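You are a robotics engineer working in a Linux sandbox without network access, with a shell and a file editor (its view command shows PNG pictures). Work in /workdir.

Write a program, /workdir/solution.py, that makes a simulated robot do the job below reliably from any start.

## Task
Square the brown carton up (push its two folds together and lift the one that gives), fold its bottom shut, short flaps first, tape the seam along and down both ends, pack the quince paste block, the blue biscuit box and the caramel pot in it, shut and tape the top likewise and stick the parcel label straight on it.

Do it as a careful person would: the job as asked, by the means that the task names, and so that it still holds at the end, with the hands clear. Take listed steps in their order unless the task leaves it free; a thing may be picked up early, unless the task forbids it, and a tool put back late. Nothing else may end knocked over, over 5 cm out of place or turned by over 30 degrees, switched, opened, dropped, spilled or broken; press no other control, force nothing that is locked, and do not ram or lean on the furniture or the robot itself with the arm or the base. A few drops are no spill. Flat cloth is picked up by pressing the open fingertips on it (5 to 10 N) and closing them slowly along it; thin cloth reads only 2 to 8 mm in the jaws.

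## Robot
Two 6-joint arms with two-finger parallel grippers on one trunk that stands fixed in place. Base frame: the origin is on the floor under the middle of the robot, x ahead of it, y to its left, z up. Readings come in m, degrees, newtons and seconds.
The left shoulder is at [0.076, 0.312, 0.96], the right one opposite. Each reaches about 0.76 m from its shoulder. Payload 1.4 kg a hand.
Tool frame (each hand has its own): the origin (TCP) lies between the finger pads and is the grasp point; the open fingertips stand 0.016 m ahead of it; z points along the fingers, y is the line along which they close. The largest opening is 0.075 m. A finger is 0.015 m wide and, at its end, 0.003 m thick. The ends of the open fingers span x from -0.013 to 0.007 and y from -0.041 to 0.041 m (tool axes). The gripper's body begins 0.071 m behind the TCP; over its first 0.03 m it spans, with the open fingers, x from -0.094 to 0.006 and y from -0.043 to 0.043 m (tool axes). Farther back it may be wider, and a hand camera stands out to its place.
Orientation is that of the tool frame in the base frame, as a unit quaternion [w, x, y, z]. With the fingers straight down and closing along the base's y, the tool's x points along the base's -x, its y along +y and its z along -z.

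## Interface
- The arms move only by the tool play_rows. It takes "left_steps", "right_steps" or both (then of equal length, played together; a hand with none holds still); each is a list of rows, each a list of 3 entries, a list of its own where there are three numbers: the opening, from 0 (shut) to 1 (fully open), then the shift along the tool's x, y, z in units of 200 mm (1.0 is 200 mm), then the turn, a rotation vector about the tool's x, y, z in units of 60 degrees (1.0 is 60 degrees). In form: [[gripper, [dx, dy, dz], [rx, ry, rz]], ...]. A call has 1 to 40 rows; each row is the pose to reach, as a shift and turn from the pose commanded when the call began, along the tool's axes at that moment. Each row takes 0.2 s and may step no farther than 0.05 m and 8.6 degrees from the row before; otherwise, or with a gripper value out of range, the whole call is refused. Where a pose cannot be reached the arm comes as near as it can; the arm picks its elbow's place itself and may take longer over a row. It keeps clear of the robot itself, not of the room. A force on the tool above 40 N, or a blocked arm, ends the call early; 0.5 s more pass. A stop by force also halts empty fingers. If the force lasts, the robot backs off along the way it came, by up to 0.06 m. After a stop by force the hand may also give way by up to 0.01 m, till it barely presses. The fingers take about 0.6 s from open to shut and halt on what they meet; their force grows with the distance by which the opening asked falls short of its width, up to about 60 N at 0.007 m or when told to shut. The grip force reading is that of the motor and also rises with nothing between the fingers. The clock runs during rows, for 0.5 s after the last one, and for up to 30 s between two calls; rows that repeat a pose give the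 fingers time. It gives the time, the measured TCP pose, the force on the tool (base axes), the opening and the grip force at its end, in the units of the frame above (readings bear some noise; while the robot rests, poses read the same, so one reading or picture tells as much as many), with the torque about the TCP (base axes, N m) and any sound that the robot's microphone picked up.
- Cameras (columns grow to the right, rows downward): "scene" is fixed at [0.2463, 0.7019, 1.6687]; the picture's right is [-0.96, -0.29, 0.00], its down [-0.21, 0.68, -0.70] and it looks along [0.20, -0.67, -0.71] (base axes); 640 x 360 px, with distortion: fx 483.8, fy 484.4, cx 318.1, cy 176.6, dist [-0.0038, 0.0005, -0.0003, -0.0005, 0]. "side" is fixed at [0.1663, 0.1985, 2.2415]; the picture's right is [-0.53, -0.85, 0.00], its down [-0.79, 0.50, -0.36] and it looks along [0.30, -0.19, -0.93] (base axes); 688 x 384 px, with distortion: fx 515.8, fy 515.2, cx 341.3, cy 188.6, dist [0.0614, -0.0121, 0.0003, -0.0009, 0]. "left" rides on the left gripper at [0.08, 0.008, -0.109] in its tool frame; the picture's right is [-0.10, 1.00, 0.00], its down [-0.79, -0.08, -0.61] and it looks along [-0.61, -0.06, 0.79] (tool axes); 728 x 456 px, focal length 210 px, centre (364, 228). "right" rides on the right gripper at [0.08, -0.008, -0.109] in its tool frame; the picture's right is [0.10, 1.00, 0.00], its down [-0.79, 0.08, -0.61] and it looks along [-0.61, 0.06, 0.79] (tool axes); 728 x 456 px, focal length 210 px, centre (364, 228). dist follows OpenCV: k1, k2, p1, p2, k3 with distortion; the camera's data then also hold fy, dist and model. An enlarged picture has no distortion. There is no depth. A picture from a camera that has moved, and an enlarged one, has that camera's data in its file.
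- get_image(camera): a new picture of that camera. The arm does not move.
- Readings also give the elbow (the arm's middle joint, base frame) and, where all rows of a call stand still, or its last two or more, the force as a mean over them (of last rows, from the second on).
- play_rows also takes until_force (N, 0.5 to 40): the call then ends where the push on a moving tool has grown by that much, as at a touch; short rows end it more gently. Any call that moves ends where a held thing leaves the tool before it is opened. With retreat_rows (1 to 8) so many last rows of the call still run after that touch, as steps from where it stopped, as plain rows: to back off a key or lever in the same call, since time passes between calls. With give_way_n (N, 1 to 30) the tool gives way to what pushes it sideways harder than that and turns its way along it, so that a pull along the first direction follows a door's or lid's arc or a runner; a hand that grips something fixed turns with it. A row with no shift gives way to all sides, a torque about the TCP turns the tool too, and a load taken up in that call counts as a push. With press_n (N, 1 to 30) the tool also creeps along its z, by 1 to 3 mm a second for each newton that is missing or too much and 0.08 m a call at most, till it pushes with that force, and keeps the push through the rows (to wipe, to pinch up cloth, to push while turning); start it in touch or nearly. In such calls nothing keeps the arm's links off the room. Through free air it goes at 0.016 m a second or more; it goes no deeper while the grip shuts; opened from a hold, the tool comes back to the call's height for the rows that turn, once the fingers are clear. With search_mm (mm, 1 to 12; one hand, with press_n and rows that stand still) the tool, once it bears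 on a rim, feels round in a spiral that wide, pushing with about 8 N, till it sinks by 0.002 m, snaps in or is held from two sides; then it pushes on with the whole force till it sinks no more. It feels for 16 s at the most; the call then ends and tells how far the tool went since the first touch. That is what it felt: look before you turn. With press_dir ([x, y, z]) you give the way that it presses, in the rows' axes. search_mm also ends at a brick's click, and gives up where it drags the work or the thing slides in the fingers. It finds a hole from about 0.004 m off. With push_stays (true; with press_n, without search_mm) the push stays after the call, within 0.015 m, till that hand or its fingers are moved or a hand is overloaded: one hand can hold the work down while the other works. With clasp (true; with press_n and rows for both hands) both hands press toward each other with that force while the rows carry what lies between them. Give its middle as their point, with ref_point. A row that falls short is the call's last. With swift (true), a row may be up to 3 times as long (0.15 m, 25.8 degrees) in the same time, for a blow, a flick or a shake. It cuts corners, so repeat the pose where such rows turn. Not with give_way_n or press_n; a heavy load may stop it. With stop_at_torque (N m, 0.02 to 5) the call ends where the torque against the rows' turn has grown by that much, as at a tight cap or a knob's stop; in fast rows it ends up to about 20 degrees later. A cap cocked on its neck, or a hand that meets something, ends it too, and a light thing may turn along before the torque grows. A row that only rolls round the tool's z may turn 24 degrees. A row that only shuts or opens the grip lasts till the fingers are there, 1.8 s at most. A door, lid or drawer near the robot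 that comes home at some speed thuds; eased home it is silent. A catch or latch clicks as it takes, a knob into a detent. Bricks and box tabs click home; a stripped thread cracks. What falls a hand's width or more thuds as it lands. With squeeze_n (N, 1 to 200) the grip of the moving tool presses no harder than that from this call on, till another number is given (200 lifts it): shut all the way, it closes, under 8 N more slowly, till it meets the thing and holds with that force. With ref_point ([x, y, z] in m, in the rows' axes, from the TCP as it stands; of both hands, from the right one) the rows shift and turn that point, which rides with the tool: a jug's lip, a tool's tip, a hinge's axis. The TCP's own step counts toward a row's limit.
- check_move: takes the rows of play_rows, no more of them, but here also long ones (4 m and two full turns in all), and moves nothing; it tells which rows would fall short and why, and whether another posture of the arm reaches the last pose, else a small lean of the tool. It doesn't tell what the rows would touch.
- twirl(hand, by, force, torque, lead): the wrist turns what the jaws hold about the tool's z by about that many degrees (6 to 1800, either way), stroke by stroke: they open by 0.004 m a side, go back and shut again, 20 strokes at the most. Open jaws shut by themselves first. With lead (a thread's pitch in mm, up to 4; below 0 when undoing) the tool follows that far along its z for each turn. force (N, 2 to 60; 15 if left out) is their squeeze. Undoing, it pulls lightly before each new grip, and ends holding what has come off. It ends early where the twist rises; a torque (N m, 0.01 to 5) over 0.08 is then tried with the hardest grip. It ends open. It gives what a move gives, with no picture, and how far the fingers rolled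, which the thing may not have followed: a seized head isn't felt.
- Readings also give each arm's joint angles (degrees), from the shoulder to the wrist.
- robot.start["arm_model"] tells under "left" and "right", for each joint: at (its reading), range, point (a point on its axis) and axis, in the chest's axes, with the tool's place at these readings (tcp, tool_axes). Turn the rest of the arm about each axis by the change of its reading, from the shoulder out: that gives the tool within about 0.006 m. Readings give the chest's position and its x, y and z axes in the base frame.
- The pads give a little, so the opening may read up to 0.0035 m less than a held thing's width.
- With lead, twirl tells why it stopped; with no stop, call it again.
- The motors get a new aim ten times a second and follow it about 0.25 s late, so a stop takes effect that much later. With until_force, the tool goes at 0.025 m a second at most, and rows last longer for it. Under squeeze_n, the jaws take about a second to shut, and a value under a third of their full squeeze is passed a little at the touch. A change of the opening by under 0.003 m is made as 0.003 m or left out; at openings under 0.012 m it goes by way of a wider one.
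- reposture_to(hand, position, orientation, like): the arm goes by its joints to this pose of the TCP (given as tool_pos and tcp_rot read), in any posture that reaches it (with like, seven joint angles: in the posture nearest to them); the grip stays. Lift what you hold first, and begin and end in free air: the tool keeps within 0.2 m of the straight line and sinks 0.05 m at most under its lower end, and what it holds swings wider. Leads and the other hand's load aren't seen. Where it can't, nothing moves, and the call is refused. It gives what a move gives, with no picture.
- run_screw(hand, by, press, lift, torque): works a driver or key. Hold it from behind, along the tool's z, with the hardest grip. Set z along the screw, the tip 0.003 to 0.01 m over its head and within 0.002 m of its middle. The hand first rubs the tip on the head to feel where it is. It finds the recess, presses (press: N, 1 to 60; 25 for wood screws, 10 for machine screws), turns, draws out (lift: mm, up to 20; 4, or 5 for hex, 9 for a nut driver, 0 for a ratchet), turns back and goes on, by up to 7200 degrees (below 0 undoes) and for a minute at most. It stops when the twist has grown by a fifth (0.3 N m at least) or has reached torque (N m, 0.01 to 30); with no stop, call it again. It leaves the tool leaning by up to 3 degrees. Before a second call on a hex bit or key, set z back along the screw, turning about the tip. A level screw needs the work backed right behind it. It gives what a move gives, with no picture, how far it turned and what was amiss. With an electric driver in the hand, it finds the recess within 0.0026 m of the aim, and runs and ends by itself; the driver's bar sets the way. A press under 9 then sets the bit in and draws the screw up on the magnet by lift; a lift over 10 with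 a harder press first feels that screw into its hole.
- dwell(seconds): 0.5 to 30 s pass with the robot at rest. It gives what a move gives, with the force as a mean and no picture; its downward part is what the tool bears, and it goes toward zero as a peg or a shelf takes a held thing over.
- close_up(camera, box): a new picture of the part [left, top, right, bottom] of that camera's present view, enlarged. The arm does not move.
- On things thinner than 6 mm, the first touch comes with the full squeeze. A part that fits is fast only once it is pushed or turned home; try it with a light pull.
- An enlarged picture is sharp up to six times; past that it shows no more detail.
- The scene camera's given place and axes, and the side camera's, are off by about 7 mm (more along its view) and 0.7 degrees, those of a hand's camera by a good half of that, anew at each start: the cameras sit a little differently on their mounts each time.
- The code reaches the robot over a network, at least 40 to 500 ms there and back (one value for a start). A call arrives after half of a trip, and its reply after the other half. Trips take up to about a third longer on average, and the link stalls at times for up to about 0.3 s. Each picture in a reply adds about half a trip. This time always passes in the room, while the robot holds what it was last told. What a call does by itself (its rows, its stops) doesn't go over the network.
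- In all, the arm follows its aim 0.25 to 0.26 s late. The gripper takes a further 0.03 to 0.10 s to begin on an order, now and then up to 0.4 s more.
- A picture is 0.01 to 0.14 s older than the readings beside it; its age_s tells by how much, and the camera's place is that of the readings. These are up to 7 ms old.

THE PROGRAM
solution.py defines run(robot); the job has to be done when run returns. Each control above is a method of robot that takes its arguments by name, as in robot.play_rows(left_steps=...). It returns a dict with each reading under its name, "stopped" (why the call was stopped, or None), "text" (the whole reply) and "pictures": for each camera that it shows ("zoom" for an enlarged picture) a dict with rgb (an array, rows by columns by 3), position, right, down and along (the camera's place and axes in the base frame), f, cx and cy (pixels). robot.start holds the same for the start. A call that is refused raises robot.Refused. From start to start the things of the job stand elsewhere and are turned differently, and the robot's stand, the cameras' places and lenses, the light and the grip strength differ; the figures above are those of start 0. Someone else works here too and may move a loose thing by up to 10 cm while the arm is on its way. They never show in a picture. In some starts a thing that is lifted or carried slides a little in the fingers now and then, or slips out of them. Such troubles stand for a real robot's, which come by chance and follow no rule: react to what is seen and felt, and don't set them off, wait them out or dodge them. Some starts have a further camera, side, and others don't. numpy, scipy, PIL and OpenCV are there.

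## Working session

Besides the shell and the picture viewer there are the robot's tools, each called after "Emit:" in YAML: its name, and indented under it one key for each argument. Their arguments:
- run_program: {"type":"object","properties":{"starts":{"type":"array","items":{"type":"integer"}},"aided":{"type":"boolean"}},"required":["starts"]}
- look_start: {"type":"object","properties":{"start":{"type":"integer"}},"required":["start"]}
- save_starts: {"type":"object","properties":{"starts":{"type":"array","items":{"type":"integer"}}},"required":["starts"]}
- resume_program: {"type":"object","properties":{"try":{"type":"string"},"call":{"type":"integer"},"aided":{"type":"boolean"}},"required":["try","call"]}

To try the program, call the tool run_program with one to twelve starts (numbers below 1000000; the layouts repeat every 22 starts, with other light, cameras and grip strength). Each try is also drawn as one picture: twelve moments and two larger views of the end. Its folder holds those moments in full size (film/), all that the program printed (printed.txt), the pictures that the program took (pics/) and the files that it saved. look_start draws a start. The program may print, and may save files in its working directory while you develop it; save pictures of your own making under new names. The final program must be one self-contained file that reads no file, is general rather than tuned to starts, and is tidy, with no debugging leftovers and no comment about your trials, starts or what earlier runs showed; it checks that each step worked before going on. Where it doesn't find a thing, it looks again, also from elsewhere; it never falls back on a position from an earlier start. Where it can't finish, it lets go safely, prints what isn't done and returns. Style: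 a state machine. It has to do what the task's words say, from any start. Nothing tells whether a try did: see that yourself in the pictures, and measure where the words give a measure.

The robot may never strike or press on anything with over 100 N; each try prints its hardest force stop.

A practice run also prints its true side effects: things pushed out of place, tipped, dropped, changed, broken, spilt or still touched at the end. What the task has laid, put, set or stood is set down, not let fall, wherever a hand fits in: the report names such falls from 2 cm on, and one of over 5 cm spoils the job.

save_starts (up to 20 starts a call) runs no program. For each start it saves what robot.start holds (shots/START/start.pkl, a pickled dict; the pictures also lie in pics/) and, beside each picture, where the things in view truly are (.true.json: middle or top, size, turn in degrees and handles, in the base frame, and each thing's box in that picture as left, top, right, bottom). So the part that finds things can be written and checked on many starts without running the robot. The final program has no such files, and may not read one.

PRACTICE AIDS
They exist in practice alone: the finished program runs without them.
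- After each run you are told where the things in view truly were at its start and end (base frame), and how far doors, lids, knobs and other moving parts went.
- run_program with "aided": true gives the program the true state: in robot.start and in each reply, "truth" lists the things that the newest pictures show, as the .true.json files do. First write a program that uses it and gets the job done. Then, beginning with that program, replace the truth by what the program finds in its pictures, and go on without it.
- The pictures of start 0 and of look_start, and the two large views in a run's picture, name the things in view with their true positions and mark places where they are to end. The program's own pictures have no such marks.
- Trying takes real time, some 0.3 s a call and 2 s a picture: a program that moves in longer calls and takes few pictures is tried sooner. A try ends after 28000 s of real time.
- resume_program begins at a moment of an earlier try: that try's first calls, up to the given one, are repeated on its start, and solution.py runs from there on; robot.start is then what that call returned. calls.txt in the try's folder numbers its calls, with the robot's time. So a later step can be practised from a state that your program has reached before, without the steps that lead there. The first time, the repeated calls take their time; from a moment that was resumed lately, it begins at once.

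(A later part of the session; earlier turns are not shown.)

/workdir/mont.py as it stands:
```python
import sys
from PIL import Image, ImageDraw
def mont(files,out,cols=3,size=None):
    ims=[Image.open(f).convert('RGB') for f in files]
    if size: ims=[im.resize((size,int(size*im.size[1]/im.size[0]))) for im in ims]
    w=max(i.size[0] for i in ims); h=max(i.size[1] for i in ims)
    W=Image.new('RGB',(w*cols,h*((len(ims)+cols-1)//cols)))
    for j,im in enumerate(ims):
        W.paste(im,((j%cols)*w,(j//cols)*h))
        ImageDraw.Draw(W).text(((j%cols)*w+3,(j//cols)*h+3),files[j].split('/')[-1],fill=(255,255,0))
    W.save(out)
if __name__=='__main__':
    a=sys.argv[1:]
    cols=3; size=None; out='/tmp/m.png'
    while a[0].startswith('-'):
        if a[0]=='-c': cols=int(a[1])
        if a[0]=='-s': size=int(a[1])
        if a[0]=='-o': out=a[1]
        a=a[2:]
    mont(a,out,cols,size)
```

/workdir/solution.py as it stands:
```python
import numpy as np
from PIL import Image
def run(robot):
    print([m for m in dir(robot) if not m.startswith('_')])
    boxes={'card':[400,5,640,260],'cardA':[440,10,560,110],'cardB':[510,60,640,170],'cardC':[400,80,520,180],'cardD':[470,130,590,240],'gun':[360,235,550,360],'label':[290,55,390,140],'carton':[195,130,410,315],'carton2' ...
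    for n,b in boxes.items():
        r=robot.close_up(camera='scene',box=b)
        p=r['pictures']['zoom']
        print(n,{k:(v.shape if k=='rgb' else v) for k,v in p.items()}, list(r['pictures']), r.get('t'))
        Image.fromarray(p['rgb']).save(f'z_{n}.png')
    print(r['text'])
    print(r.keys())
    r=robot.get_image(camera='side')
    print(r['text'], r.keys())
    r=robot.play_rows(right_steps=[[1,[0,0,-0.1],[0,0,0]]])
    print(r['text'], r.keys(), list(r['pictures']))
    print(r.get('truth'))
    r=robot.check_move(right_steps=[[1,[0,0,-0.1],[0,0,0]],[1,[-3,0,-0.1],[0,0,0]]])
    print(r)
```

View /tmp/m.png

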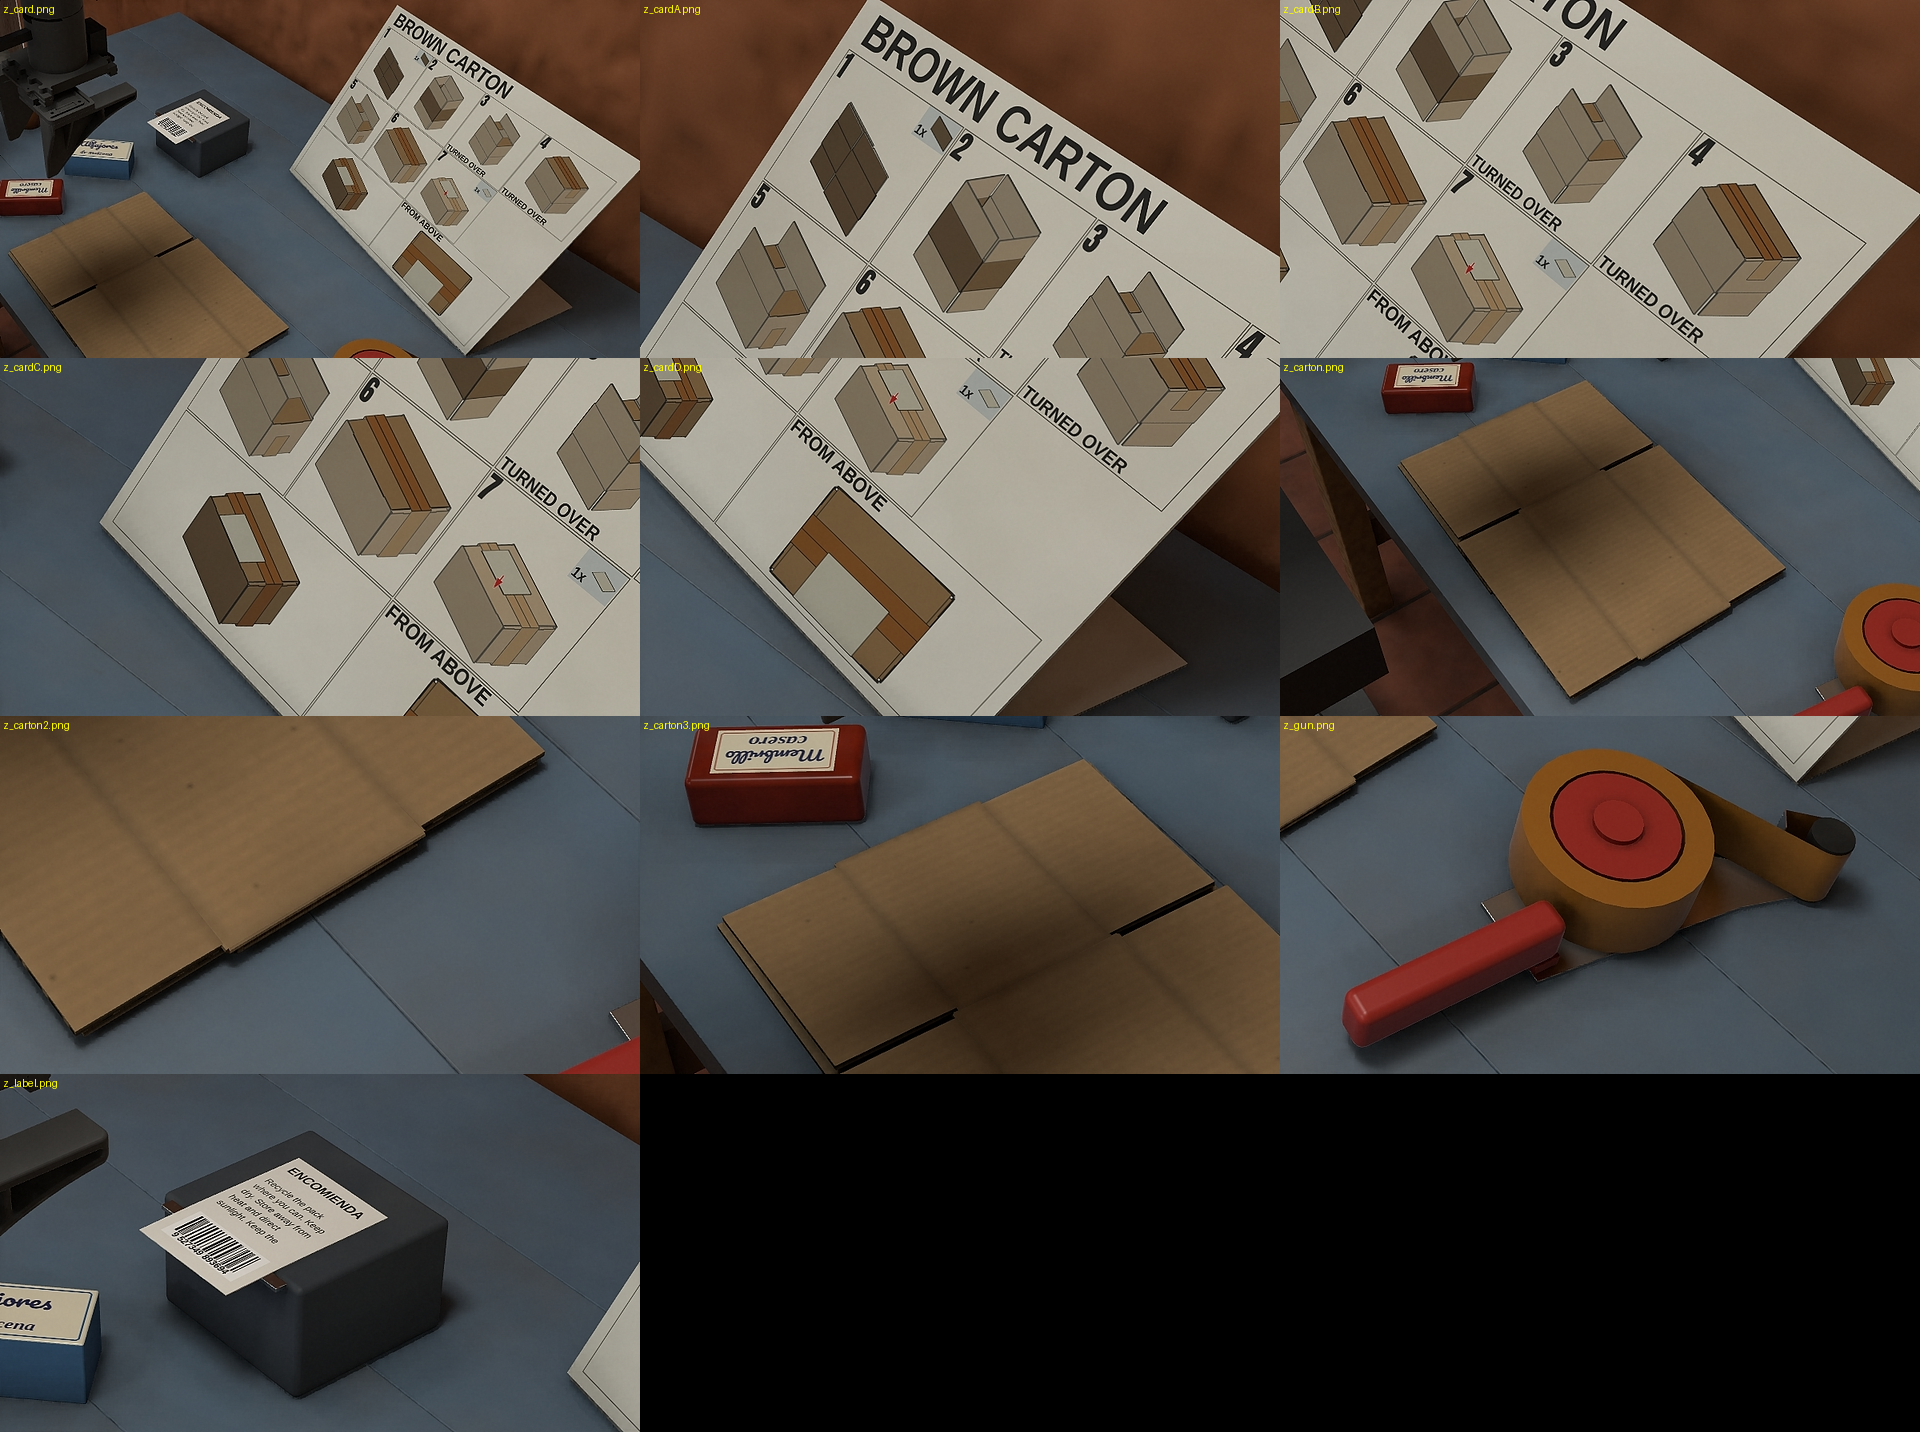

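```bash
mkdir -p /workdir/dev && cd /workdir
python3 - <<'E'
import pickle, numpy as np
from scipy.spatial.transform import Rotation as Rot
np.set_printoptions(precision=4,suppress=True)
for st in (0,5,12):
  s=pickle.load(open(f'shots/{st}/start.pkl','rb'))
  for h in ('left','right'):
    m=s['arm_model'][h]
    at=np.radians(m['at']); P=np.array(m['point']); A=np.array(m['axis'])
    tgt=np.radians([0,0,0,90,0,90,0])
    T=np.eye(4); out=[]
    for i in range(7):
        if i==2: continue
        out.append((T[:3,:3]@P[i]+T[:3,3],T[:3,:3]@A[i]))
        R=Rot.from_rotvec(A[i]/np.linalg.norm(A[i])*(tgt[i]-at[i])).as_matrix()
        E=np.eye(4);E[:3,:3]=R;E[:3,3]=P[i]-R@P[i]
        T=T@E
    print(st,h)
    if st!=5:
      for p,a in out: print('  ',p,a)
    print('  tcp',T[:3,:3]@np.array(m['tcp'])+T[:3,3]); print((T[:3,:3]@np.array(m['tool_axes']).T).T.round(3).tolist())
E
```

```text
0 left
   [ 0.06    0.3    -0.0409] [ 0.  0. -1.]
   [ 0.08  0.3  -0.  ] [-0.0001  1.      0.    ]
   [0.08  0.3   0.264] [-0.0001  1.     -0.    ]
   [0.325  0.2999 0.3241] [-0.0001  1.     -0.    ]
   [0.399  0.3    0.3635] [ 0.     -0.0001  1.    ]
   [0.4343 0.3    0.324 ] [-1.     -0.0001  0.    ]
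  tcp [0.5653 0.3    0.28  ]
[[0.0, 0.0, -1.0], [-0.0, 1.0, 0.0], [1.0, 0.0, -0.0]]
0 right
   [ 0.06   -0.3    -0.0409] [0. 0. 1.]
   [ 0.0801 -0.3     0.    ] [-0.0001  1.      0.    ]
   [ 0.08  -0.3    0.264] [-0.0001  1.      0.    ]
   [ 0.325  -0.2999  0.324 ] [-0.0001  1.      0.    ]
   [ 0.3991 -0.3     0.3635] [ 0.0001  0.     -1.    ]
   [ 0.4343 -0.3     0.324 ] [1.     0.0001 0.    ]
  tcp [ 0.5654 -0.3     0.28  ]
[[0.0, -0.0, -1.0], [-0.0, 1.0, -0.0], [1.0, 0.0, 0.0]]
5 left
  tcp [0.5653 0.3    0.28  ]
[[0.0, 0.0, -1.0], [-0.0, 1.0, 0.0], [1.0, 0.0, -0.0]]
5 right
  tcp [ 0.5653 -0.3     0.2799]
[[-0.0, -0.0, -1.0], [-0.0, 1.0, -0.0], [1.0, 0.0, -0.0]]
12 left
   [ 0.06    0.3    -0.0409] [ 0.  0. -1.]
   [0.08 0.3  0.  ] [-0.  1.  0.]
   [0.08  0.3   0.264] [-0.  1.  0.]
   [0.325 0.3   0.324] [-0.  1.  0.]
   [0.399  0.3001 0.3635] [-0. -0.  1.]
   [0.4343 0.3    0.324 ] [-1.     -0.0001  0.    ]
  tcp [0.5653 0.3    0.28  ]
[[-0.0, -0.0, -1.0], [-0.0, 1.0, -0.0], [1.0, 0.0, -0.0]]
12 right
   [ 0.06   -0.3    -0.0409] [0. 0. 1.]
   [ 0.08   -0.2999  0.    ] [-0.  1.  0.]
   [ 0.08  -0.3    0.264] [-0.  1. -0.]
   [ 0.325  -0.2999  0.324 ] [-0.  1. -0.]
   [ 0.3991 -0.3     0.3635] [-0. -0. -1.]
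   [ 0.4343 -0.3     0.324 ] [ 1.      0.0001 -0.0001]
  tcp [ 0.5653 -0.3     0.28  ]
[[-0.0, 0.0, -1.0], [-0.0, 1.0, 0.0], [1.0, 0.0, -0.0]]
```

```bash
cd /workdir/dev && cat > base.py <<'E'
import math

import cv2
import numpy as np
from scipy.optimize import least_squares
from scipy.spatial.transform import Rotation

# ---------------------------------------------------------------- geometry

X, Y, Z = np.eye(3)
HANDS = ("left", "right")


def vec(*a):
    return np.array(a, float)


def unit(v):
    v = np.asarray(v, float)
    return v / np.linalg.norm(v)


def rot(axis, degrees):
    return Rotation.from_rotvec(unit(axis) * math.radians(degrees)).as_matrix()


def rotvec(R):
    return Rotation.from_matrix(R).as_rotvec()


def angle_between(A, B):
    return math.degrees(np.linalg.norm(rotvec(A[:3, :3].T @ B[:3, :3])))


def pose(p=(0, 0, 0), R=None):
    T = np.eye(4)
    T[:3, 3] = p
    if R is not None:
        T[:3, :3] = R
    return T


def inv(T):
    return pose(-T[:3, :3].T @ T[:3, 3], T[:3, :3].T)


def apply(T, p):
    return np.asarray(p, float) @ T[:3, :3].T + T[:3, 3]


def shifted(T, d):
    return pose(T[:3, 3] + d, T[:3, :3])


def turned(T, axis, degrees, about):
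    R = rot(axis, degrees)
    return pose(about + R @ (T[:3, 3] - about), R @ T[:3, :3])


def blend(A, B, s):
    R = A[:3, :3] @ Rotation.from_rotvec(s * rotvec(A[:3, :3].T @ B[:3, :3])).as_matrix()
    return pose(A[:3, 3] + s * (B[:3, 3] - A[:3, 3]), R)


def aim(z, x):
    """Tool axes with the fingers along z and the camera side as near to x as can be."""
    z = unit(z)
    x = unit(x - np.dot(x, z) * z)
    return np.column_stack([x, np.cross(z, x), z])


def wrap(a, period=360.0):
    return (a + period / 2) % period - period / 2


def heading(v):
    return math.degrees(math.atan2(v[1], v[0]))


def toward(degrees):
    return vec(math.cos(math.radians(degrees)), math.sin(math.radians(degrees)), 0)


# ---------------------------------------------------------------- arm kinematics

LIMITS = np.array([[-148, 173], [-88, 118], [2, 175], [-88, 88], [2, 178], [-118, 118]], float)
UPPER_ARM = 0.264
FOREARM = (0.245, 0.06)
WRIST_LINK = 0.074
WRIST_IN_TOOL = vec(-0.044, 0, -0.1663)
TOOL_AT_ZERO = np.column_stack([-Z, Y, X])


def side_of(hand):
    return 1 if hand == "left" else -1


def arm_base(hand):
    return vec(0.06, 0.3 * side_of(hand), 0.96)


def arm_points(hand, q):
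    """Shoulder, elbow, wrist joint, wrist centre and tool pose at joint angles q."""
    s = side_of(hand)
    R = rot(Z, -s * q[0])
    shoulder = arm_base(hand) + R @ vec(0.02, 0, 0)
    R = R @ rot(Y, q[1])
    elbow = shoulder + R @ vec(0, 0, UPPER_ARM)
    R = R @ rot(Y, q[2] - 90)
    joint = elbow + R @ vec(FOREARM[0], 0, FOREARM[1])
    R = R @ rot(Y, q[3])
    wrist = joint + R @ vec(WRIST_LINK, 0, 0)
    R = R @ rot(Z, s * (q[4] - 90)) @ rot(X, -s * q[5]) @ TOOL_AT_ZERO
    return shoulder, elbow, joint, wrist, pose(wrist - R @ WRIST_IN_TOOL, R)


def forward(hand, q):
    return arm_points(hand, q)[4]


def inverse(hand, T):
    """Joint angles for a tool pose, and the room in degrees left to the nearest limit."""
    s = side_of(hand)
    w = apply(T, WRIST_IN_TOOL) - arm_base(hand)
    yaw = math.atan2(w[1], w[0])
    c, n = math.cos(yaw), math.sin(yaw)
    M = np.array([[c, n, 0], [-n, c, 0], [0, 0, 1]]) @ T[:3, :3] @ TOOL_AT_ZERO.T
    pitch = math.atan2(-M[2, 0], M[0, 0])
    swing = math.asin(max(-1.0, min(1.0, M[1, 0])))
    roll = math.atan2(-M[1, 2], M[1, 1])
    r = math.hypot(w[0], w[1]) - 0.02 - WRIST_LINK * math.cos(pitch)
    h = w[2] + WRIST_LINK * math.sin(pitch)
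    fore, d = math.hypot(*FOREARM), math.hypot(r, h)
    bend = (d * d - UPPER_ARM ** 2 - fore ** 2) / (2 * UPPER_ARM * fore)
    over = max(0.0, bend - 0.97) * 300
    bend = math.acos(max(-1.0, min(1.0, bend)))
    q2 = math.atan2(r, h) - math.atan2(fore * math.sin(bend), UPPER_ARM + fore * math.cos(bend))
    q3 = bend + math.atan2(FOREARM[1], FOREARM[0])
    q = np.degrees([-s * yaw, q2, q3, pitch - q2 - q3 + math.pi / 2, s * swing + math.pi / 2, -s * roll])
    q[3] = wrap(q[3])
    room = float(np.min(np.minimum(q - LIMITS[:, 0], LIMITS[:, 1] - q)))
    return q, min(room, q[2] - 25 - over)


def room(hand, T):
    return inverse(hand, T)[1]
E
cat > test_kin.py <<'E'
from base import *
import pickle
for st in range(0,40,7):
    s=pickle.load(open(f'../shots/{st}/start.pkl','rb'))
    for h in HANDS:
        q=np.delete(s[h+'_joint angles'],2); T=forward(h,q)
        w,x,y,z=s[h+'_tcp_rot']
        Tm=pose(s[h+'_tool_pos'],Rotation.from_quat([x,y,z,w]).as_matrix())
        print(st,h,(T[:3,3]-Tm[:3,3]).round(4),round(angle_between(T,Tm),2),(inverse(h,Tm)[0]-q).round(1),room(h,Tm))
rng=np.random.default_rng(0)
for h in HANDS:
  for k in range(5):
    q=rng.uniform([-60,-20,40,-80,20,-110],[60,60,150,80,160,110]); print((inverse(h,forward(h,q))[0]-q).round(3))
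E
python3 test_kin.py
```

```text
0 left [-0.0002  0.0001  0.0001] 0.06 [ 0.   0.1 -0.1  0.  -0.   0. ] 13.46078617847445
0 right [-0.0001  0.0003  0.0003] 0.09 [-0.   0.   0.1 -0.   0.   0. ] 15.443642865786614
7 left [-0.0002  0.0003  0.0003] 0.04 [ 0.1  0.   0.1 -0.1  0.   0.1] 18.454242022108872
7 right [-0.0001 -0.      0.0001] 0.13 [ 0.  -0.1  0.1 -0.1  0.  -0.1] 14.398779755506268
14 left [ 0.0001 -0.0001 -0.    ] 0.07 [-0.   0.  -0.   0.  -0.  -0.1] 9.454242273796694
14 right [-0.      0.      0.0002] 0.15 [ 0.  -0.   0.  -0.   0.1  0.1] 6.33179551050705
21 left [0.0003 0.0005 0.0002] 0.13 [ 0.1 -0.1  0.1 -0.1  0.   0. ] 15.000777056987658
21 right [ 0.0002  0.0001 -0.0001] 0.13 [-0.  -0.  -0.   0.1  0.   0.1] 16.129163036383602
28 left [-0.0004 -0.0001 -0.0001] 0.07 [-0.   0.1 -0.1  0.  -0.1 -0. ] 18.6547478764341
28 right [-0.     -0.0001 -0.0001] 0.05 [ 0.   0.  -0.1  0.   0.   0. ] 4.265478737594776
35 left [-0.0003 -0.0003 -0.0005] 0.16 [-0.  -0.1 -0.1 -0.  -0.  -0.1] 11.62440556295428
35 right [-0.0001 -0.0002 -0.    ] 0.03 [ 0.   0.1 -0.1  0.1  0.   0. ] 13.33976602853852
[ 0.  0. -0. -0. -0.  0.]
[-0. -0.  0.  0.  0.  0.]
[-0.  0. -0.  0.  0.  0.]
[ 0.  0. -0.  0.  0.  0.]
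[ 0.  0. -0.  0. -0.  0.]
[ 0. -0.  0. -0. -0.  0.]
[-0.  0.  0. -0.  0. -0.]
[ 0.  0.  0. -0.  0.  0.]
[ 0.  0.  0. -0.  0. -0.]
[ 0.  0. -0.  0.  0.  0.]
```

```bash
cd /workdir/dev && cat > cam.py <<'E'

# ---------------------------------------------------------------- pictures


class View:
    """A picture with its camera's place; maps between pixels and the base frame."""

    def __init__(self, picture):
        self.rgb = np.ascontiguousarray(picture["rgb"])
        axes = np.column_stack([picture["right"], picture["down"], picture["along"]])
        self.T = pose(picture["position"], Rotation.from_matrix(axes).as_matrix())
        self.f = vec(picture["f"], picture.get("fy", picture["f"]))
        self.c = vec(picture["cx"], picture["cy"]) - 0.5
        dist = picture.get("dist")
        if dist is not None:
            K = np.array([[self.f[0], 0, self.c[0]], [0, self.f[1], self.c[1]], [0, 0, 1]])
            self.rgb = cv2.undistort(self.rgb, K, np.asarray(dist, float))

    def project(self, p, T=None):
        q = apply(inv(self.T if T is None else T), p)
        return q[..., :2] / np.maximum(q[..., 2:], 1e-3) * self.f + self.c

    def ray(self, uv):
        n = (np.asarray(uv, float) - self.c) / self.f
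        return np.concatenate([n, np.ones(n.shape[:-1] + (1,))], -1) @ self.T[:3, :3].T

    def on_level(self, uv, z):
        d = self.ray(uv)
        return self.T[:3, 3] + d * ((z - self.T[2, 3]) / d[..., 2:])
E
cat > rig0.py <<'E'

# ---------------------------------------------------------------- moving the arms


class Rig:
    """Both arms, moved by poses in the base frame."""

    def __init__(self, robot):
        self.robot = robot
        self.now = {}
        self.note(robot.start)
        self.cmd = {h: self.tool(h) for h in HANDS}
        self.grip = {h: min(1.0, self.now[h + "_opening"] / 0.075) for h in HANDS}

    def note(self, reply):
        self.now.update({k: v for k, v in reply.items() if k != "pictures"})
        return reply

    def joints(self, hand):
        return np.delete(self.now[hand + "_joint angles"], 2)

    def tool(self, hand):
        return pose(self.now[hand + "_tool_pos"], forward(hand, self.joints(hand))[:3, :3])

    def force(self, hand):
        return np.array(self.now[hand + "_wrist_force"], float)

    def opening(self, hand):
        return self.now[hand + "_opening"]

    def play(self, paths, grips=None, **options):
        """Plays one pose a row for each hand; returns why it was stopped, or None."""
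        count = max(len(p) for p in paths.values())
        paths = {h: list(p) + [p[-1]] * (count - len(p)) for h, p in paths.items()}
        g = {}
        for h in paths:
            v = (grips or {}).get(h, self.grip[h])
            v = list(v) if np.ndim(v) else [v]
            g[h] = v + [v[-1]] * (count - len(v))
        for first in range(0, count, 40):
            steps = {}
            for h, path in paths.items():
                back = inv(self.cmd[h])
                rows = []
                for T, grip in zip(path[first:first + 40], g[h][first:first + 40]):
                    D = back @ T
                    rows.append([float(grip), (D[:3, 3] / 0.2).tolist(), (rotvec(D[:3, :3]) / math.radians(60)).tolist()])
                steps[h + "_steps"] = rows
            reply = self.note(self.robot.play_rows(**steps, **options))
            last = min(first + 40, count) - 1
            for h in paths:
                self.grip[h] = g[h][last]
                lost = reply["stopped"] or any(k.startswith(h + " hand out of reach") for k in reply)
                self.cmd[h] = self.tool(h) if lost or "press_n" in options or "give_way_n" in options else paths[h][last]
            if reply["stopped"]:
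                return reply["stopped"]
        return None

    def line(self, hand, *targets, step=0.03, turn=7.0):
        path, A = [], self.cmd[hand]
        for B in targets:
            n = max(1, math.ceil(max(np.linalg.norm(B[:3, 3] - A[:3, 3]) / step, angle_between(A, B) / turn)))
            path += [blend(A, B, (i + 1) / n) for i in range(n)]
            A = B
        return path

    def swing(self, hand, *targets, step=0.04, turn=7.5):
        path, a = [], inverse(hand, self.cmd[hand])[0]
        for B in targets:
            b = inverse(hand, B)[0]
            fine = [forward(hand, a + (b - a) * s) for s in np.linspace(0, 1, 41)]
            cost = np.cumsum([0] + [max(np.linalg.norm(P[:3, 3] - Q[:3, 3]) / step, angle_between(P, Q) / turn) for P, Q in zip(fine, fine[1:])])
            n = max(1, math.ceil(cost[-1]))
            path += [forward(hand, a + (b - a) * s) for s in np.interp(np.linspace(0, cost[-1], n + 1)[1:], cost, np.linspace(0, 1, 41))]
            a = b
        return path

    def move(self, hand, *targets, grip=None, step=0.03, turn=7.0, **options):
        return self.play({hand: self.line(hand, *targets, step=step, turn=turn)}, None if grip is None else {hand: grip}, **options)

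    def travel(self, hand, *targets, grip=None):
        return self.play({hand: self.swing(hand, *targets)}, None if grip is None else {hand: grip})

    def set_grip(self, hand, grip, rows=1, **options):
        return self.play({hand: [self.cmd[hand]] * rows}, {hand: grip}, **options)

    def look(self, camera):
        return View(self.note(self.robot.get_image(camera=camera))["pictures"][camera])

    def zoom(self, camera, box):
        return View(self.note(self.robot.close_up(camera=camera, box=[float(b) for b in box]))["pictures"]["zoom"])
E
cat > devtools.py <<'E'

# ---------------------------------------------------------------- DEV ONLY
import pickle, base64, copy, traceback, time
from PIL import Image
np.set_printoptions(precision=4, suppress=True, linewidth=200)


class Spy:
    def __init__(self, robot, n):
        self._r = robot; self.n = n; self.start = robot.start; self.Refused = robot.Refused; self.verbose = False; self.last = None
    def __getattr__(self, name):
        f = getattr(self._r, name)
        def g(**k):
            r = f(**k); self.n += 1; self.last = r
            extra = [l for l in r['text'].split('\n') if not any(l.startswith(p) for p in ('t:', 'left_', 'right_', 'chest', 'taken', 'left joints allow', 'right joints allow')) and 'times; it has' not in l]
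            if extra and name != 'check_move': print('   [call %d %s]' % (self.n, name), ' | '.join(extra)[:400])
            return r
        return g


SAVED = {}
def mark(rig, name, extra=None):
    SAVED[name] = pickle.dumps(dict(n=rig.robot.n, rig={k: v for k, v in rig.__dict__.items() if k != 'robot'}, extra=extra))
    pickle.dump(SAVED, open('marks.pkl', 'wb'))
    print('MARK', name, 'call', rig.robot.n, 't', rig.now.get('t'))

def begin(robot):
    st = pickle.loads(base64.b64decode(RESUME)) if RESUME else None
    rig = Rig.__new__(Rig)
    spy = Spy(robot, st['n'] if st else 0)
    if st:
        rig.__dict__.update(st['rig']); rig.robot = spy
    else:
        rig.__init__(spy)
    return rig, (st['extra'] if st else None)

def save(view, name):
    Image.fromarray(view.rgb).save(name + '.png'); pickle.dump(dict(T=view.T, f=view.f, c=view.c), open(name + '.pkl', 'wb'))

def status(rig, tag='', hands=HANDS):
    for h in hands:
        T = rig.tool(h); C = rig.cmd[h]
        print(tag, h[0].upper(), 'p', T[:3, 3], 'err mm', ((T[:3, 3] - C[:3, 3]) * 1000).round(1), 'deg %.1f' % angle_between(T, C), 'F', rig.force(h), 'open', rig.opening(h), 'g', rig.now[h + '_gripper_force'])

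def zoom_at(rig, camera, p, half, name=None):
    if camera in HANDS:
        v = rig.__dict__.setdefault('_hv', {}).get(camera)
        if v is None:
            w = rig.look(camera); v = rig._hv[camera] = (inv(rig.tool(camera)) @ w.T, w.f, w.c, w.rgb.shape)
        T = rig.tool(camera) @ v[0]
    else:
        v = rig.__dict__.setdefault('_hv', {}).get(camera)
        if v is None:
            w = rig.look(camera); v = rig._hv[camera] = (w.T, w.f, w.c, w.rgb.shape)
        T = v[0]
    q = apply(inv(T), p); uv = q[:2] / q[2] * v[1] + v[2]; r = half / q[2] * v[1][0]
    H, W = v[3][:2]
    box = [max(0, uv[0] - r * W / H), max(0, uv[1] - r), min(W, uv[0] + r * W / H), min(H, uv[1] + r)]
    z = rig.zoom(camera, box)
    if name: save(z, name)
    return z

def truth(rig):
    return {t['name']: t for t in rig.now.get('truth') or []}

def show_truth(rig, tag=''):
    th = truth(rig); out = []
    for n, t in th.items():
        if 'now' in t: out.append('%s=%.0f' % (''.join(w[0] for w in n.split()[2:]), t['now']))
    c = th.get('brown carton')
    print(tag, 'TRUTH', ' '.join(sorted(out)), c and (c['centre'], c['yaw'], c['tilt']))
E
cat > mk.py <<'E'
import sys, pickle, base64, glob, os
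exp=sys.argv[1]; res=''
if len(sys.argv)>2:
    run=glob.glob(f'/workdir/runs/{int(sys.argv[2]):03d}_*')[0]
    m=pickle.load(open(run+'/marks.pkl','rb'))[sys.argv[3]]
    res=base64.b64encode(m).decode()
    import re
    class U(pickle.Unpickler):
        def find_class(s,mod,name):
            try: return super().find_class(mod,name)
            except Exception: return type(name,(),{})
    import io
    print('try',os.path.basename(run),'call',U(io.BytesIO(m)).load()['n'])
os.chdir('/workdir/dev')
src=open(exp).read()
parts=['base.py','cam.py','rig0.py']
if src.startswith('#parts'): parts=src.split('\n')[0].split()[1:]
s=''.join(open(p).read() for p in parts)+open('devtools.py').read()+f'\nRESUME={res!r}\n'+src
compile(s,'solution.py','exec')
open('/workdir/solution.py','w').write(s)
E
cat > off.py <<'E'
import os,pickle,json,glob
_d=os.path.dirname(os.path.abspath(__file__))
for p in ['base.py','cam.py']: exec(open(_d+'/'+p).read())
from PIL import Image
np.set_printoptions(precision=4,suppress=True,linewidth=200)
def start(i): return pickle.load(open(f'/workdir/shots/{i}/start.pkl','rb'))
def true0(i):
    th={}
    for f in glob.glob(f'/workdir/shots/{i}/pics/*.true.json')+glob.glob(f'/workdir/shots/{i%22}/pics/*.true.json')+glob.glob(f'/workdir/shots/{i%22+22}/pics/*.true.json'):
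        for t in json.load(open(f))['things']: th.setdefault(t['name'],t)
    return th
def rundir(n): return glob.glob(f'/workdir/runs/{int(n):03d}_*')[0]
def loadv(n,name):
    b=rundir(n)+'/'+name
    v=View.__new__(View); v.__dict__.update(pickle.load(open(b+'.pkl','rb'))); v.rgb=np.array(Image.open(b+'.png').convert('RGB')); return v
def loadp(path):
    d=json.load(open(path.replace('.png','.json'))); d['rgb']=np.array(Image.open(path).convert('RGB')); return View(d)
E
python3 - <<'E'
from off import *
# top-down maps of the table from the side camera
ims=[]
for i in range(22):
    s=start(i); v=View(s['pictures']['side']); v2=View(s['pictures']['scene'])
    xs=np.arange(1.05,0.2,-0.0035); ys=np.arange(0.5,-0.95,-0.0035)
    P=np.stack([*np.meshgrid(xs,ys,indexing='ij'),np.full((len(xs),len(ys)),0.76)],-1)
    uv=v.project(P).astype('f4'); im=cv2.remap(v.rgb,uv[...,0],uv[...,1],cv2.INTER_LINEAR)
    for x in (0.4,0.6,0.8): im[int((1.05-x)/.0035),::4]=255
    for y in (0.3,0,-0.3,-0.6): im[::4,int((0.5-y)/.0035)]=255
    cv2.putText(im,str(i),(3,18),0,0.6,(255,255,0),2)
    ims.append(im)
ims+= [ims[0]*0]*2
Image.fromarray(np.vstack([np.hstack(ims[k:k+4]) for k in range(0,24,4)])).save('/tmp/m.png')
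E
```

```text
(no output)
```

View /tmp/m.png

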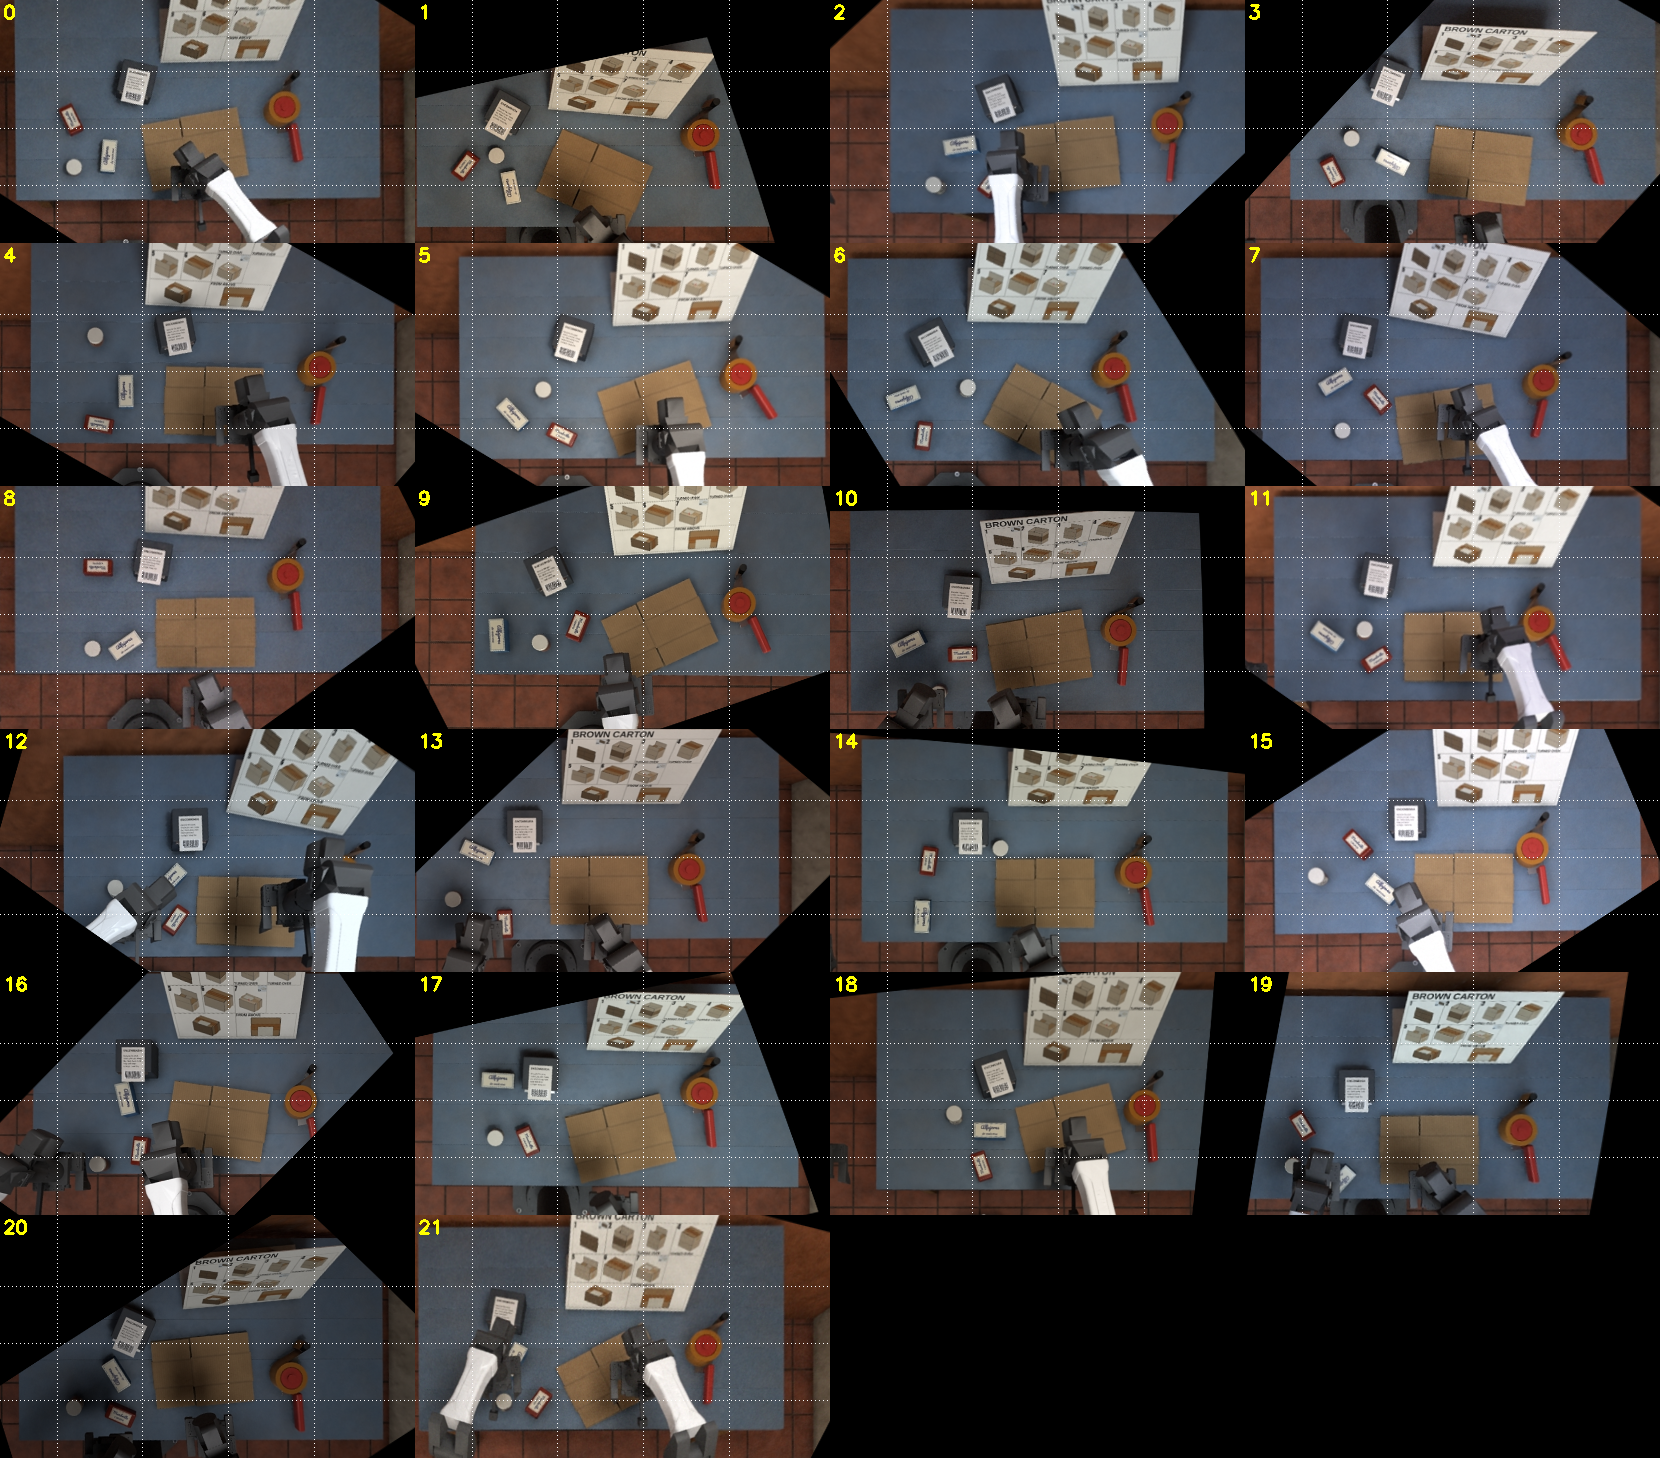

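```bash
cd /workdir/dev && cat > e1.py <<'E'
CAM={'left':pose([0.08,0.008,-0.109],Rotation.from_matrix(np.column_stack([[-0.10,1,0],[-.79,-.08,-.61],[-.61,-.06,.79]])).as_matrix()),
     'right':pose([0.08,-0.008,-0.109],Rotation.from_matrix(np.column_stack([[0.10,1,0],[-.79,.08,-.61],[-.61,.06,.79]])).as_matrix())}
def run(robot):
    rig,_=begin(robot)
    g=vec(0.555,-0.46,0.77)
    zoom_at(rig,'side',g+vec(-.02,0,0),0.2,'side_gun')
    zoom_at(rig,'scene',g,0.12,'scene_gun')
    zoom_at(rig,'scene',g+vec(0.1,-0.02,0),0.06,'scene_gun2')
    k=0
    for p,z,x,tgt,half in [((0.62,-0.44,0.92),(0.5,0,-1),-X,(0.56,-0.46,0.77),0.16),
                  ((0.72,-0.44,0.90),(1,0,-0.8),-X,(0.64,-0.48,0.77),0.07),
                  ((0.62,-0.33,0.86),(0.8,-0.3,-1),Y,(0.64,-0.48,0.77),0.08),
                  ((0.48,-0.36,0.84),(0,0,-1),Y,(0.48,-0.48,0.77),0.13),
                  ((0.50,-0.62,0.84),(0.3,-0.1,-1),-Y,(0.52,-0.48,0.77),0.16),
                  ((0.62,-0.58,0.86),(0.9,-0.3,-1),-Y,(0.64,-0.48,0.77),0.08),
                  ]:
        T=pose(p,aim(z,x)); print(inverse('right',T))
        rig.travel('right',shifted(T,0.05*Z),T); status(rig,str(k),['right'])
        save(rig.look('right'),f'h{k}')
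        zoom_at(rig,'right',vec(*tgt),half,f'hz{k}')
        zoom_at(rig,'scene',apply(T,vec(-0.02,0,-0.1)),0.16,f'sc{k}')
        k+=1
E
python3 mk.py e1.py
```

```text
(no output)
```

Emit:
run_program:
  starts: [13]

```text
start 13: the program crashed; ended at 10 s after 13 calls; force stops 0; side effects: none; picture: runs/004_start13/film.png
truly, at the start (base frame, m): brown carton middle [0.475, -0.08, 0.742], turned -90.0 degrees; quince paste block middle [0.361, 0.182, 0.758], turned -178.0 degrees; brown carton inside top [0.43, -0.08, 0.813], turned -90.0 degrees; blue biscuit box middle [0.61, 0.275, 0.761], turned -114.0 degrees; caramel pot middle [0.45, 0.358, 0.764], turned 125.0 degrees; parcel label middle [0.665, 0.11, 0.815], turned -90.0 degrees; brown carton front bottom flap middle [0.389, -0.08, 0.742], turned to 0.0 degrees (shut 90.0, open 0.0); brown carton left bottom flap middle [0.393, -0.045, 0.748], turned to 0.0 degrees (shut 90.0, open 0.0); brown carton back bottom flap middle [0.389, -0.22, 0.751], turned to 0.0 degrees (shut 90.0, open 0.0); brown carton right bottom flap middle [0.393, -0.255, 0.744], turned to -0.0 degrees (shut 90.0, open 0.0); brown carton left wall middle [0.475, -0.045, 0.748], turned to 2.0 degrees (shut 90.0, open 0.0); brown carton back wall middle [0.475, -0.22, 0.751], turned to 178.0 degrees (shut 90.0, open 0.0); brown carton right wall middle [0.475, -0.255, 0.744], turned to 2.0 degrees (shut 90.0, open 0.0); brown carton left top flap middle [0.557, -0.045, 0.748], turned to 0.0 degrees (shut 90.0, open 0.0); brown carton front top flap middle [0.561, -0.08, 0.742], turned to 0.0 degrees (shut 90.0, open 0.0); brown carton back top flap middle [0.561, -0.22, 0.751], turned to 0.0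 degrees (shut 90.0, open 0.0)
truly, at the end (base frame, m): brown carton middle [0.475, -0.08, 0.742], turned -90.0 degrees; quince paste block middle [0.361, 0.182, 0.758], turned -178.0 degrees; brown carton inside top [0.43, -0.08, 0.813], turned -90.0 degrees; blue biscuit box middle [0.61, 0.275, 0.761], turned -114.0 degrees; caramel pot middle [0.45, 0.358, 0.764], turned 125.0 degrees; parcel label middle [0.665, 0.11, 0.815], turned -90.0 degrees; red tape gun middle [0.514, -0.466, 0.769], turned 10.0 degrees; carton leaflet middle [0.879, -0.23, 0.873], turned -90.0 degrees; brown carton right top flap middle [0.557, -0.255, 0.744], turned to -0.0 degrees (shut 90.0, open 0.0); brown carton back top flap middle [0.561, -0.22, 0.751], turned to 0.0 degrees (shut 90.0, open 0.0); brown carton left bottom flap middle [0.393, -0.045, 0.748], turned to 0.0 degrees (shut 90.0, open 0.0); brown carton right wall middle [0.475, -0.255, 0.744], turned to 2.0 degrees (shut 90.0, open 0.0); brown carton back wall middle [0.475, -0.22, 0.751], turned to 178.0 degrees (shut 90.0, open 0.0); brown carton left wall middle [0.475, -0.045, 0.748], turned to 2.0 degrees (shut 90.0, open 0.0); brown carton front bottom flap middle [0.389, -0.08, 0.742], turned to 0.0 degrees (shut 90.0, open 0.0); brown carton right bottom flap middle [0.393, -0.255, 0.744], turned to -0.0 degrees (shut 90.0, open 0.0)
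truly, parts that move: brown carton front bottom flap turns from 90 (shut) to 0 (open) degrees: 0 at the start, 0 to 0 on the way, 0 at the end; brown carton left bottom flap turns from 90 (shut) to 0 (open) degrees: 0 at the start, 0 to 0 on the way, 0 at the end; brown carton back bottom flap turns from 90 (shut) to 0 (open) degrees: 0 at the start, 0 to 0 on the way, 0 at the end; brown carton right bottom flap turns from 90 (shut) to 0 (open) degrees: -0 at the start, -0 to -0 on the way, -0 at the end; brown carton left wall turns from 90 (shut) to 0 (open) degrees: 2 at the start, 2 to 2 on the way, 2 at the end; brown carton back wall turns from 90 (shut) to 0 (open) degrees: 178 at the start, 178 to 178 on the way, 178 at the end; brown carton right wall turns from 90 (shut) to 0 (open) degrees: 2 at the start, 2 to 2 on the way, 2 at the end; brown carton left top flap turns from 90 (shut) to 0 (open) degrees: 0 at the start, 0 to 0 on the way, 0 at the end
(array([-14.9319,  68.3399,  13.7608,  72.1134,  83.3829, -13.4156]), np.float64(-48.97996923765504))
0 R p [ 0.6074 -0.4373  0.9141] err mm [-1.6 -0.2 -1.4] deg 0.5 F [-2.6  0.8  0.4] open 0.075 g 0.0
(array([-14.0936,  69.9733,  25.8292,  33.7142,  79.0387,  -8.9135]), np.float64(-1.5403222160005283))
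1 R p [ 0.7189 -0.4428  0.9011] err mm [-1.1 -2.8  1.1] deg 0.3 F [ 6.1 -1.9  2.8] open 0.075 g 0.1
Traceback (most recent call last):
  File "solution.py", line 359, in run
    zoom_at(rig,'right',vec(*tgt),half,f'hz{k}')
    ~~~~~~~^^^^^^^^^^^^^^^^^^^^^^^^^^^^^^^^^^^^^
  File "solution.py", line 325, in zoom_at
    z = rig.zoom(camera, box)
  File "solution.py", line 266, in zoom
    return View(self.note(self.robot.close_up(camera=camera, box=[float(b) for b in box]))["pictures"]["zoom"])
                          ~~~~~~~~~~~~~~~~~~~^^^^^^^^^^^^^^^^^^^^^^^^^^^^^^^^^^^^^^^^^^^^
  File "solution.py", line 280, in g
    r = f(**k); self.n += 1; self.last = r
Refused: -20.964961931699975 is not a number from 0 to 456
```

```bash
cd /workdir/dev && cat >> devtools.py <<'E'

def view_pose(hand, target, direction, dist, floor=0.80):
    best = None
    for roll in range(0, 360, 10):
        for off in (0, 10, 20, 28):
            for sw in (-30, -15, 0, 15, 30):
                d = rot(X, sw) @ rot(Y, -off) @ Z
                d0 = unit(direction)
                A = aim(d0, rot(d0, roll) @ unit(np.cross(d0, vec(0.3, 0.5, 0.2))))
                R = A @ aim(d, X).T
                T = pose(vec(*target) - d0 * dist - R @ vec(0.08, 0, -0.109), R)
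                low = min(apply(T, p)[2] for p in [(0, .045, .016), (0, -.045, .016), (-.094, .045, -.07), (-.094, -.045, -.07), (0.1, 0, -0.11)])
                s = min(room(hand, T), 15) - abs(sw) * 0.1 - max(0, floor - low) * 2000
                if best is None or s > best[0]: best = (s, T)
    return best
E
cat > e1.py <<'E'
def run(robot):
    rig,_=begin(robot)
    k=0
    for tgt,d,dist,half in [((0.53,-0.46,0.77),(0.2,0,-1),0.33,0.17),
                  ((0.64,-0.48,0.77),(0.5,0,-1),0.26,0.07),
                  ((0.62,-0.47,0.77),(0.5,-0.7,-0.6),0.26,0.09),
                  ((0.62,-0.47,0.77),(0.7,0.5,-0.6),0.26,0.09),
                  ((0.48,-0.47,0.77),(0.2,-0.8,-0.6),0.26,0.12),
                  ((0.48,-0.47,0.77),(0.3,0.8,-0.6),0.26,0.12),
                  ]:
        s,T=view_pose('right',tgt,d,dist,0.83); print(s,inverse('right',T))
        if s<0: continue
        rig.travel('right',pose((0.42,-0.4,0.98),aim((0.5,0,-1),-X)),T); status(rig,str(k),['right'])
        save(rig.look('right'),f'h{k}')
        zoom_at(rig,'right',vec(*tgt),half,f'hz{k}')
        try: zoom_at(rig,'scene',apply(T,vec(-0.02,0,-0.1)),0.16,f'sc{k}')
        except Exception as e: print(e)
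        k+=1
    print(truth(rig).get('red tape gun'),truth(rig).get('carton leaflet'),list(truth(rig)))
E
python3 mk.py e1.py
```

```text
(no output)
```

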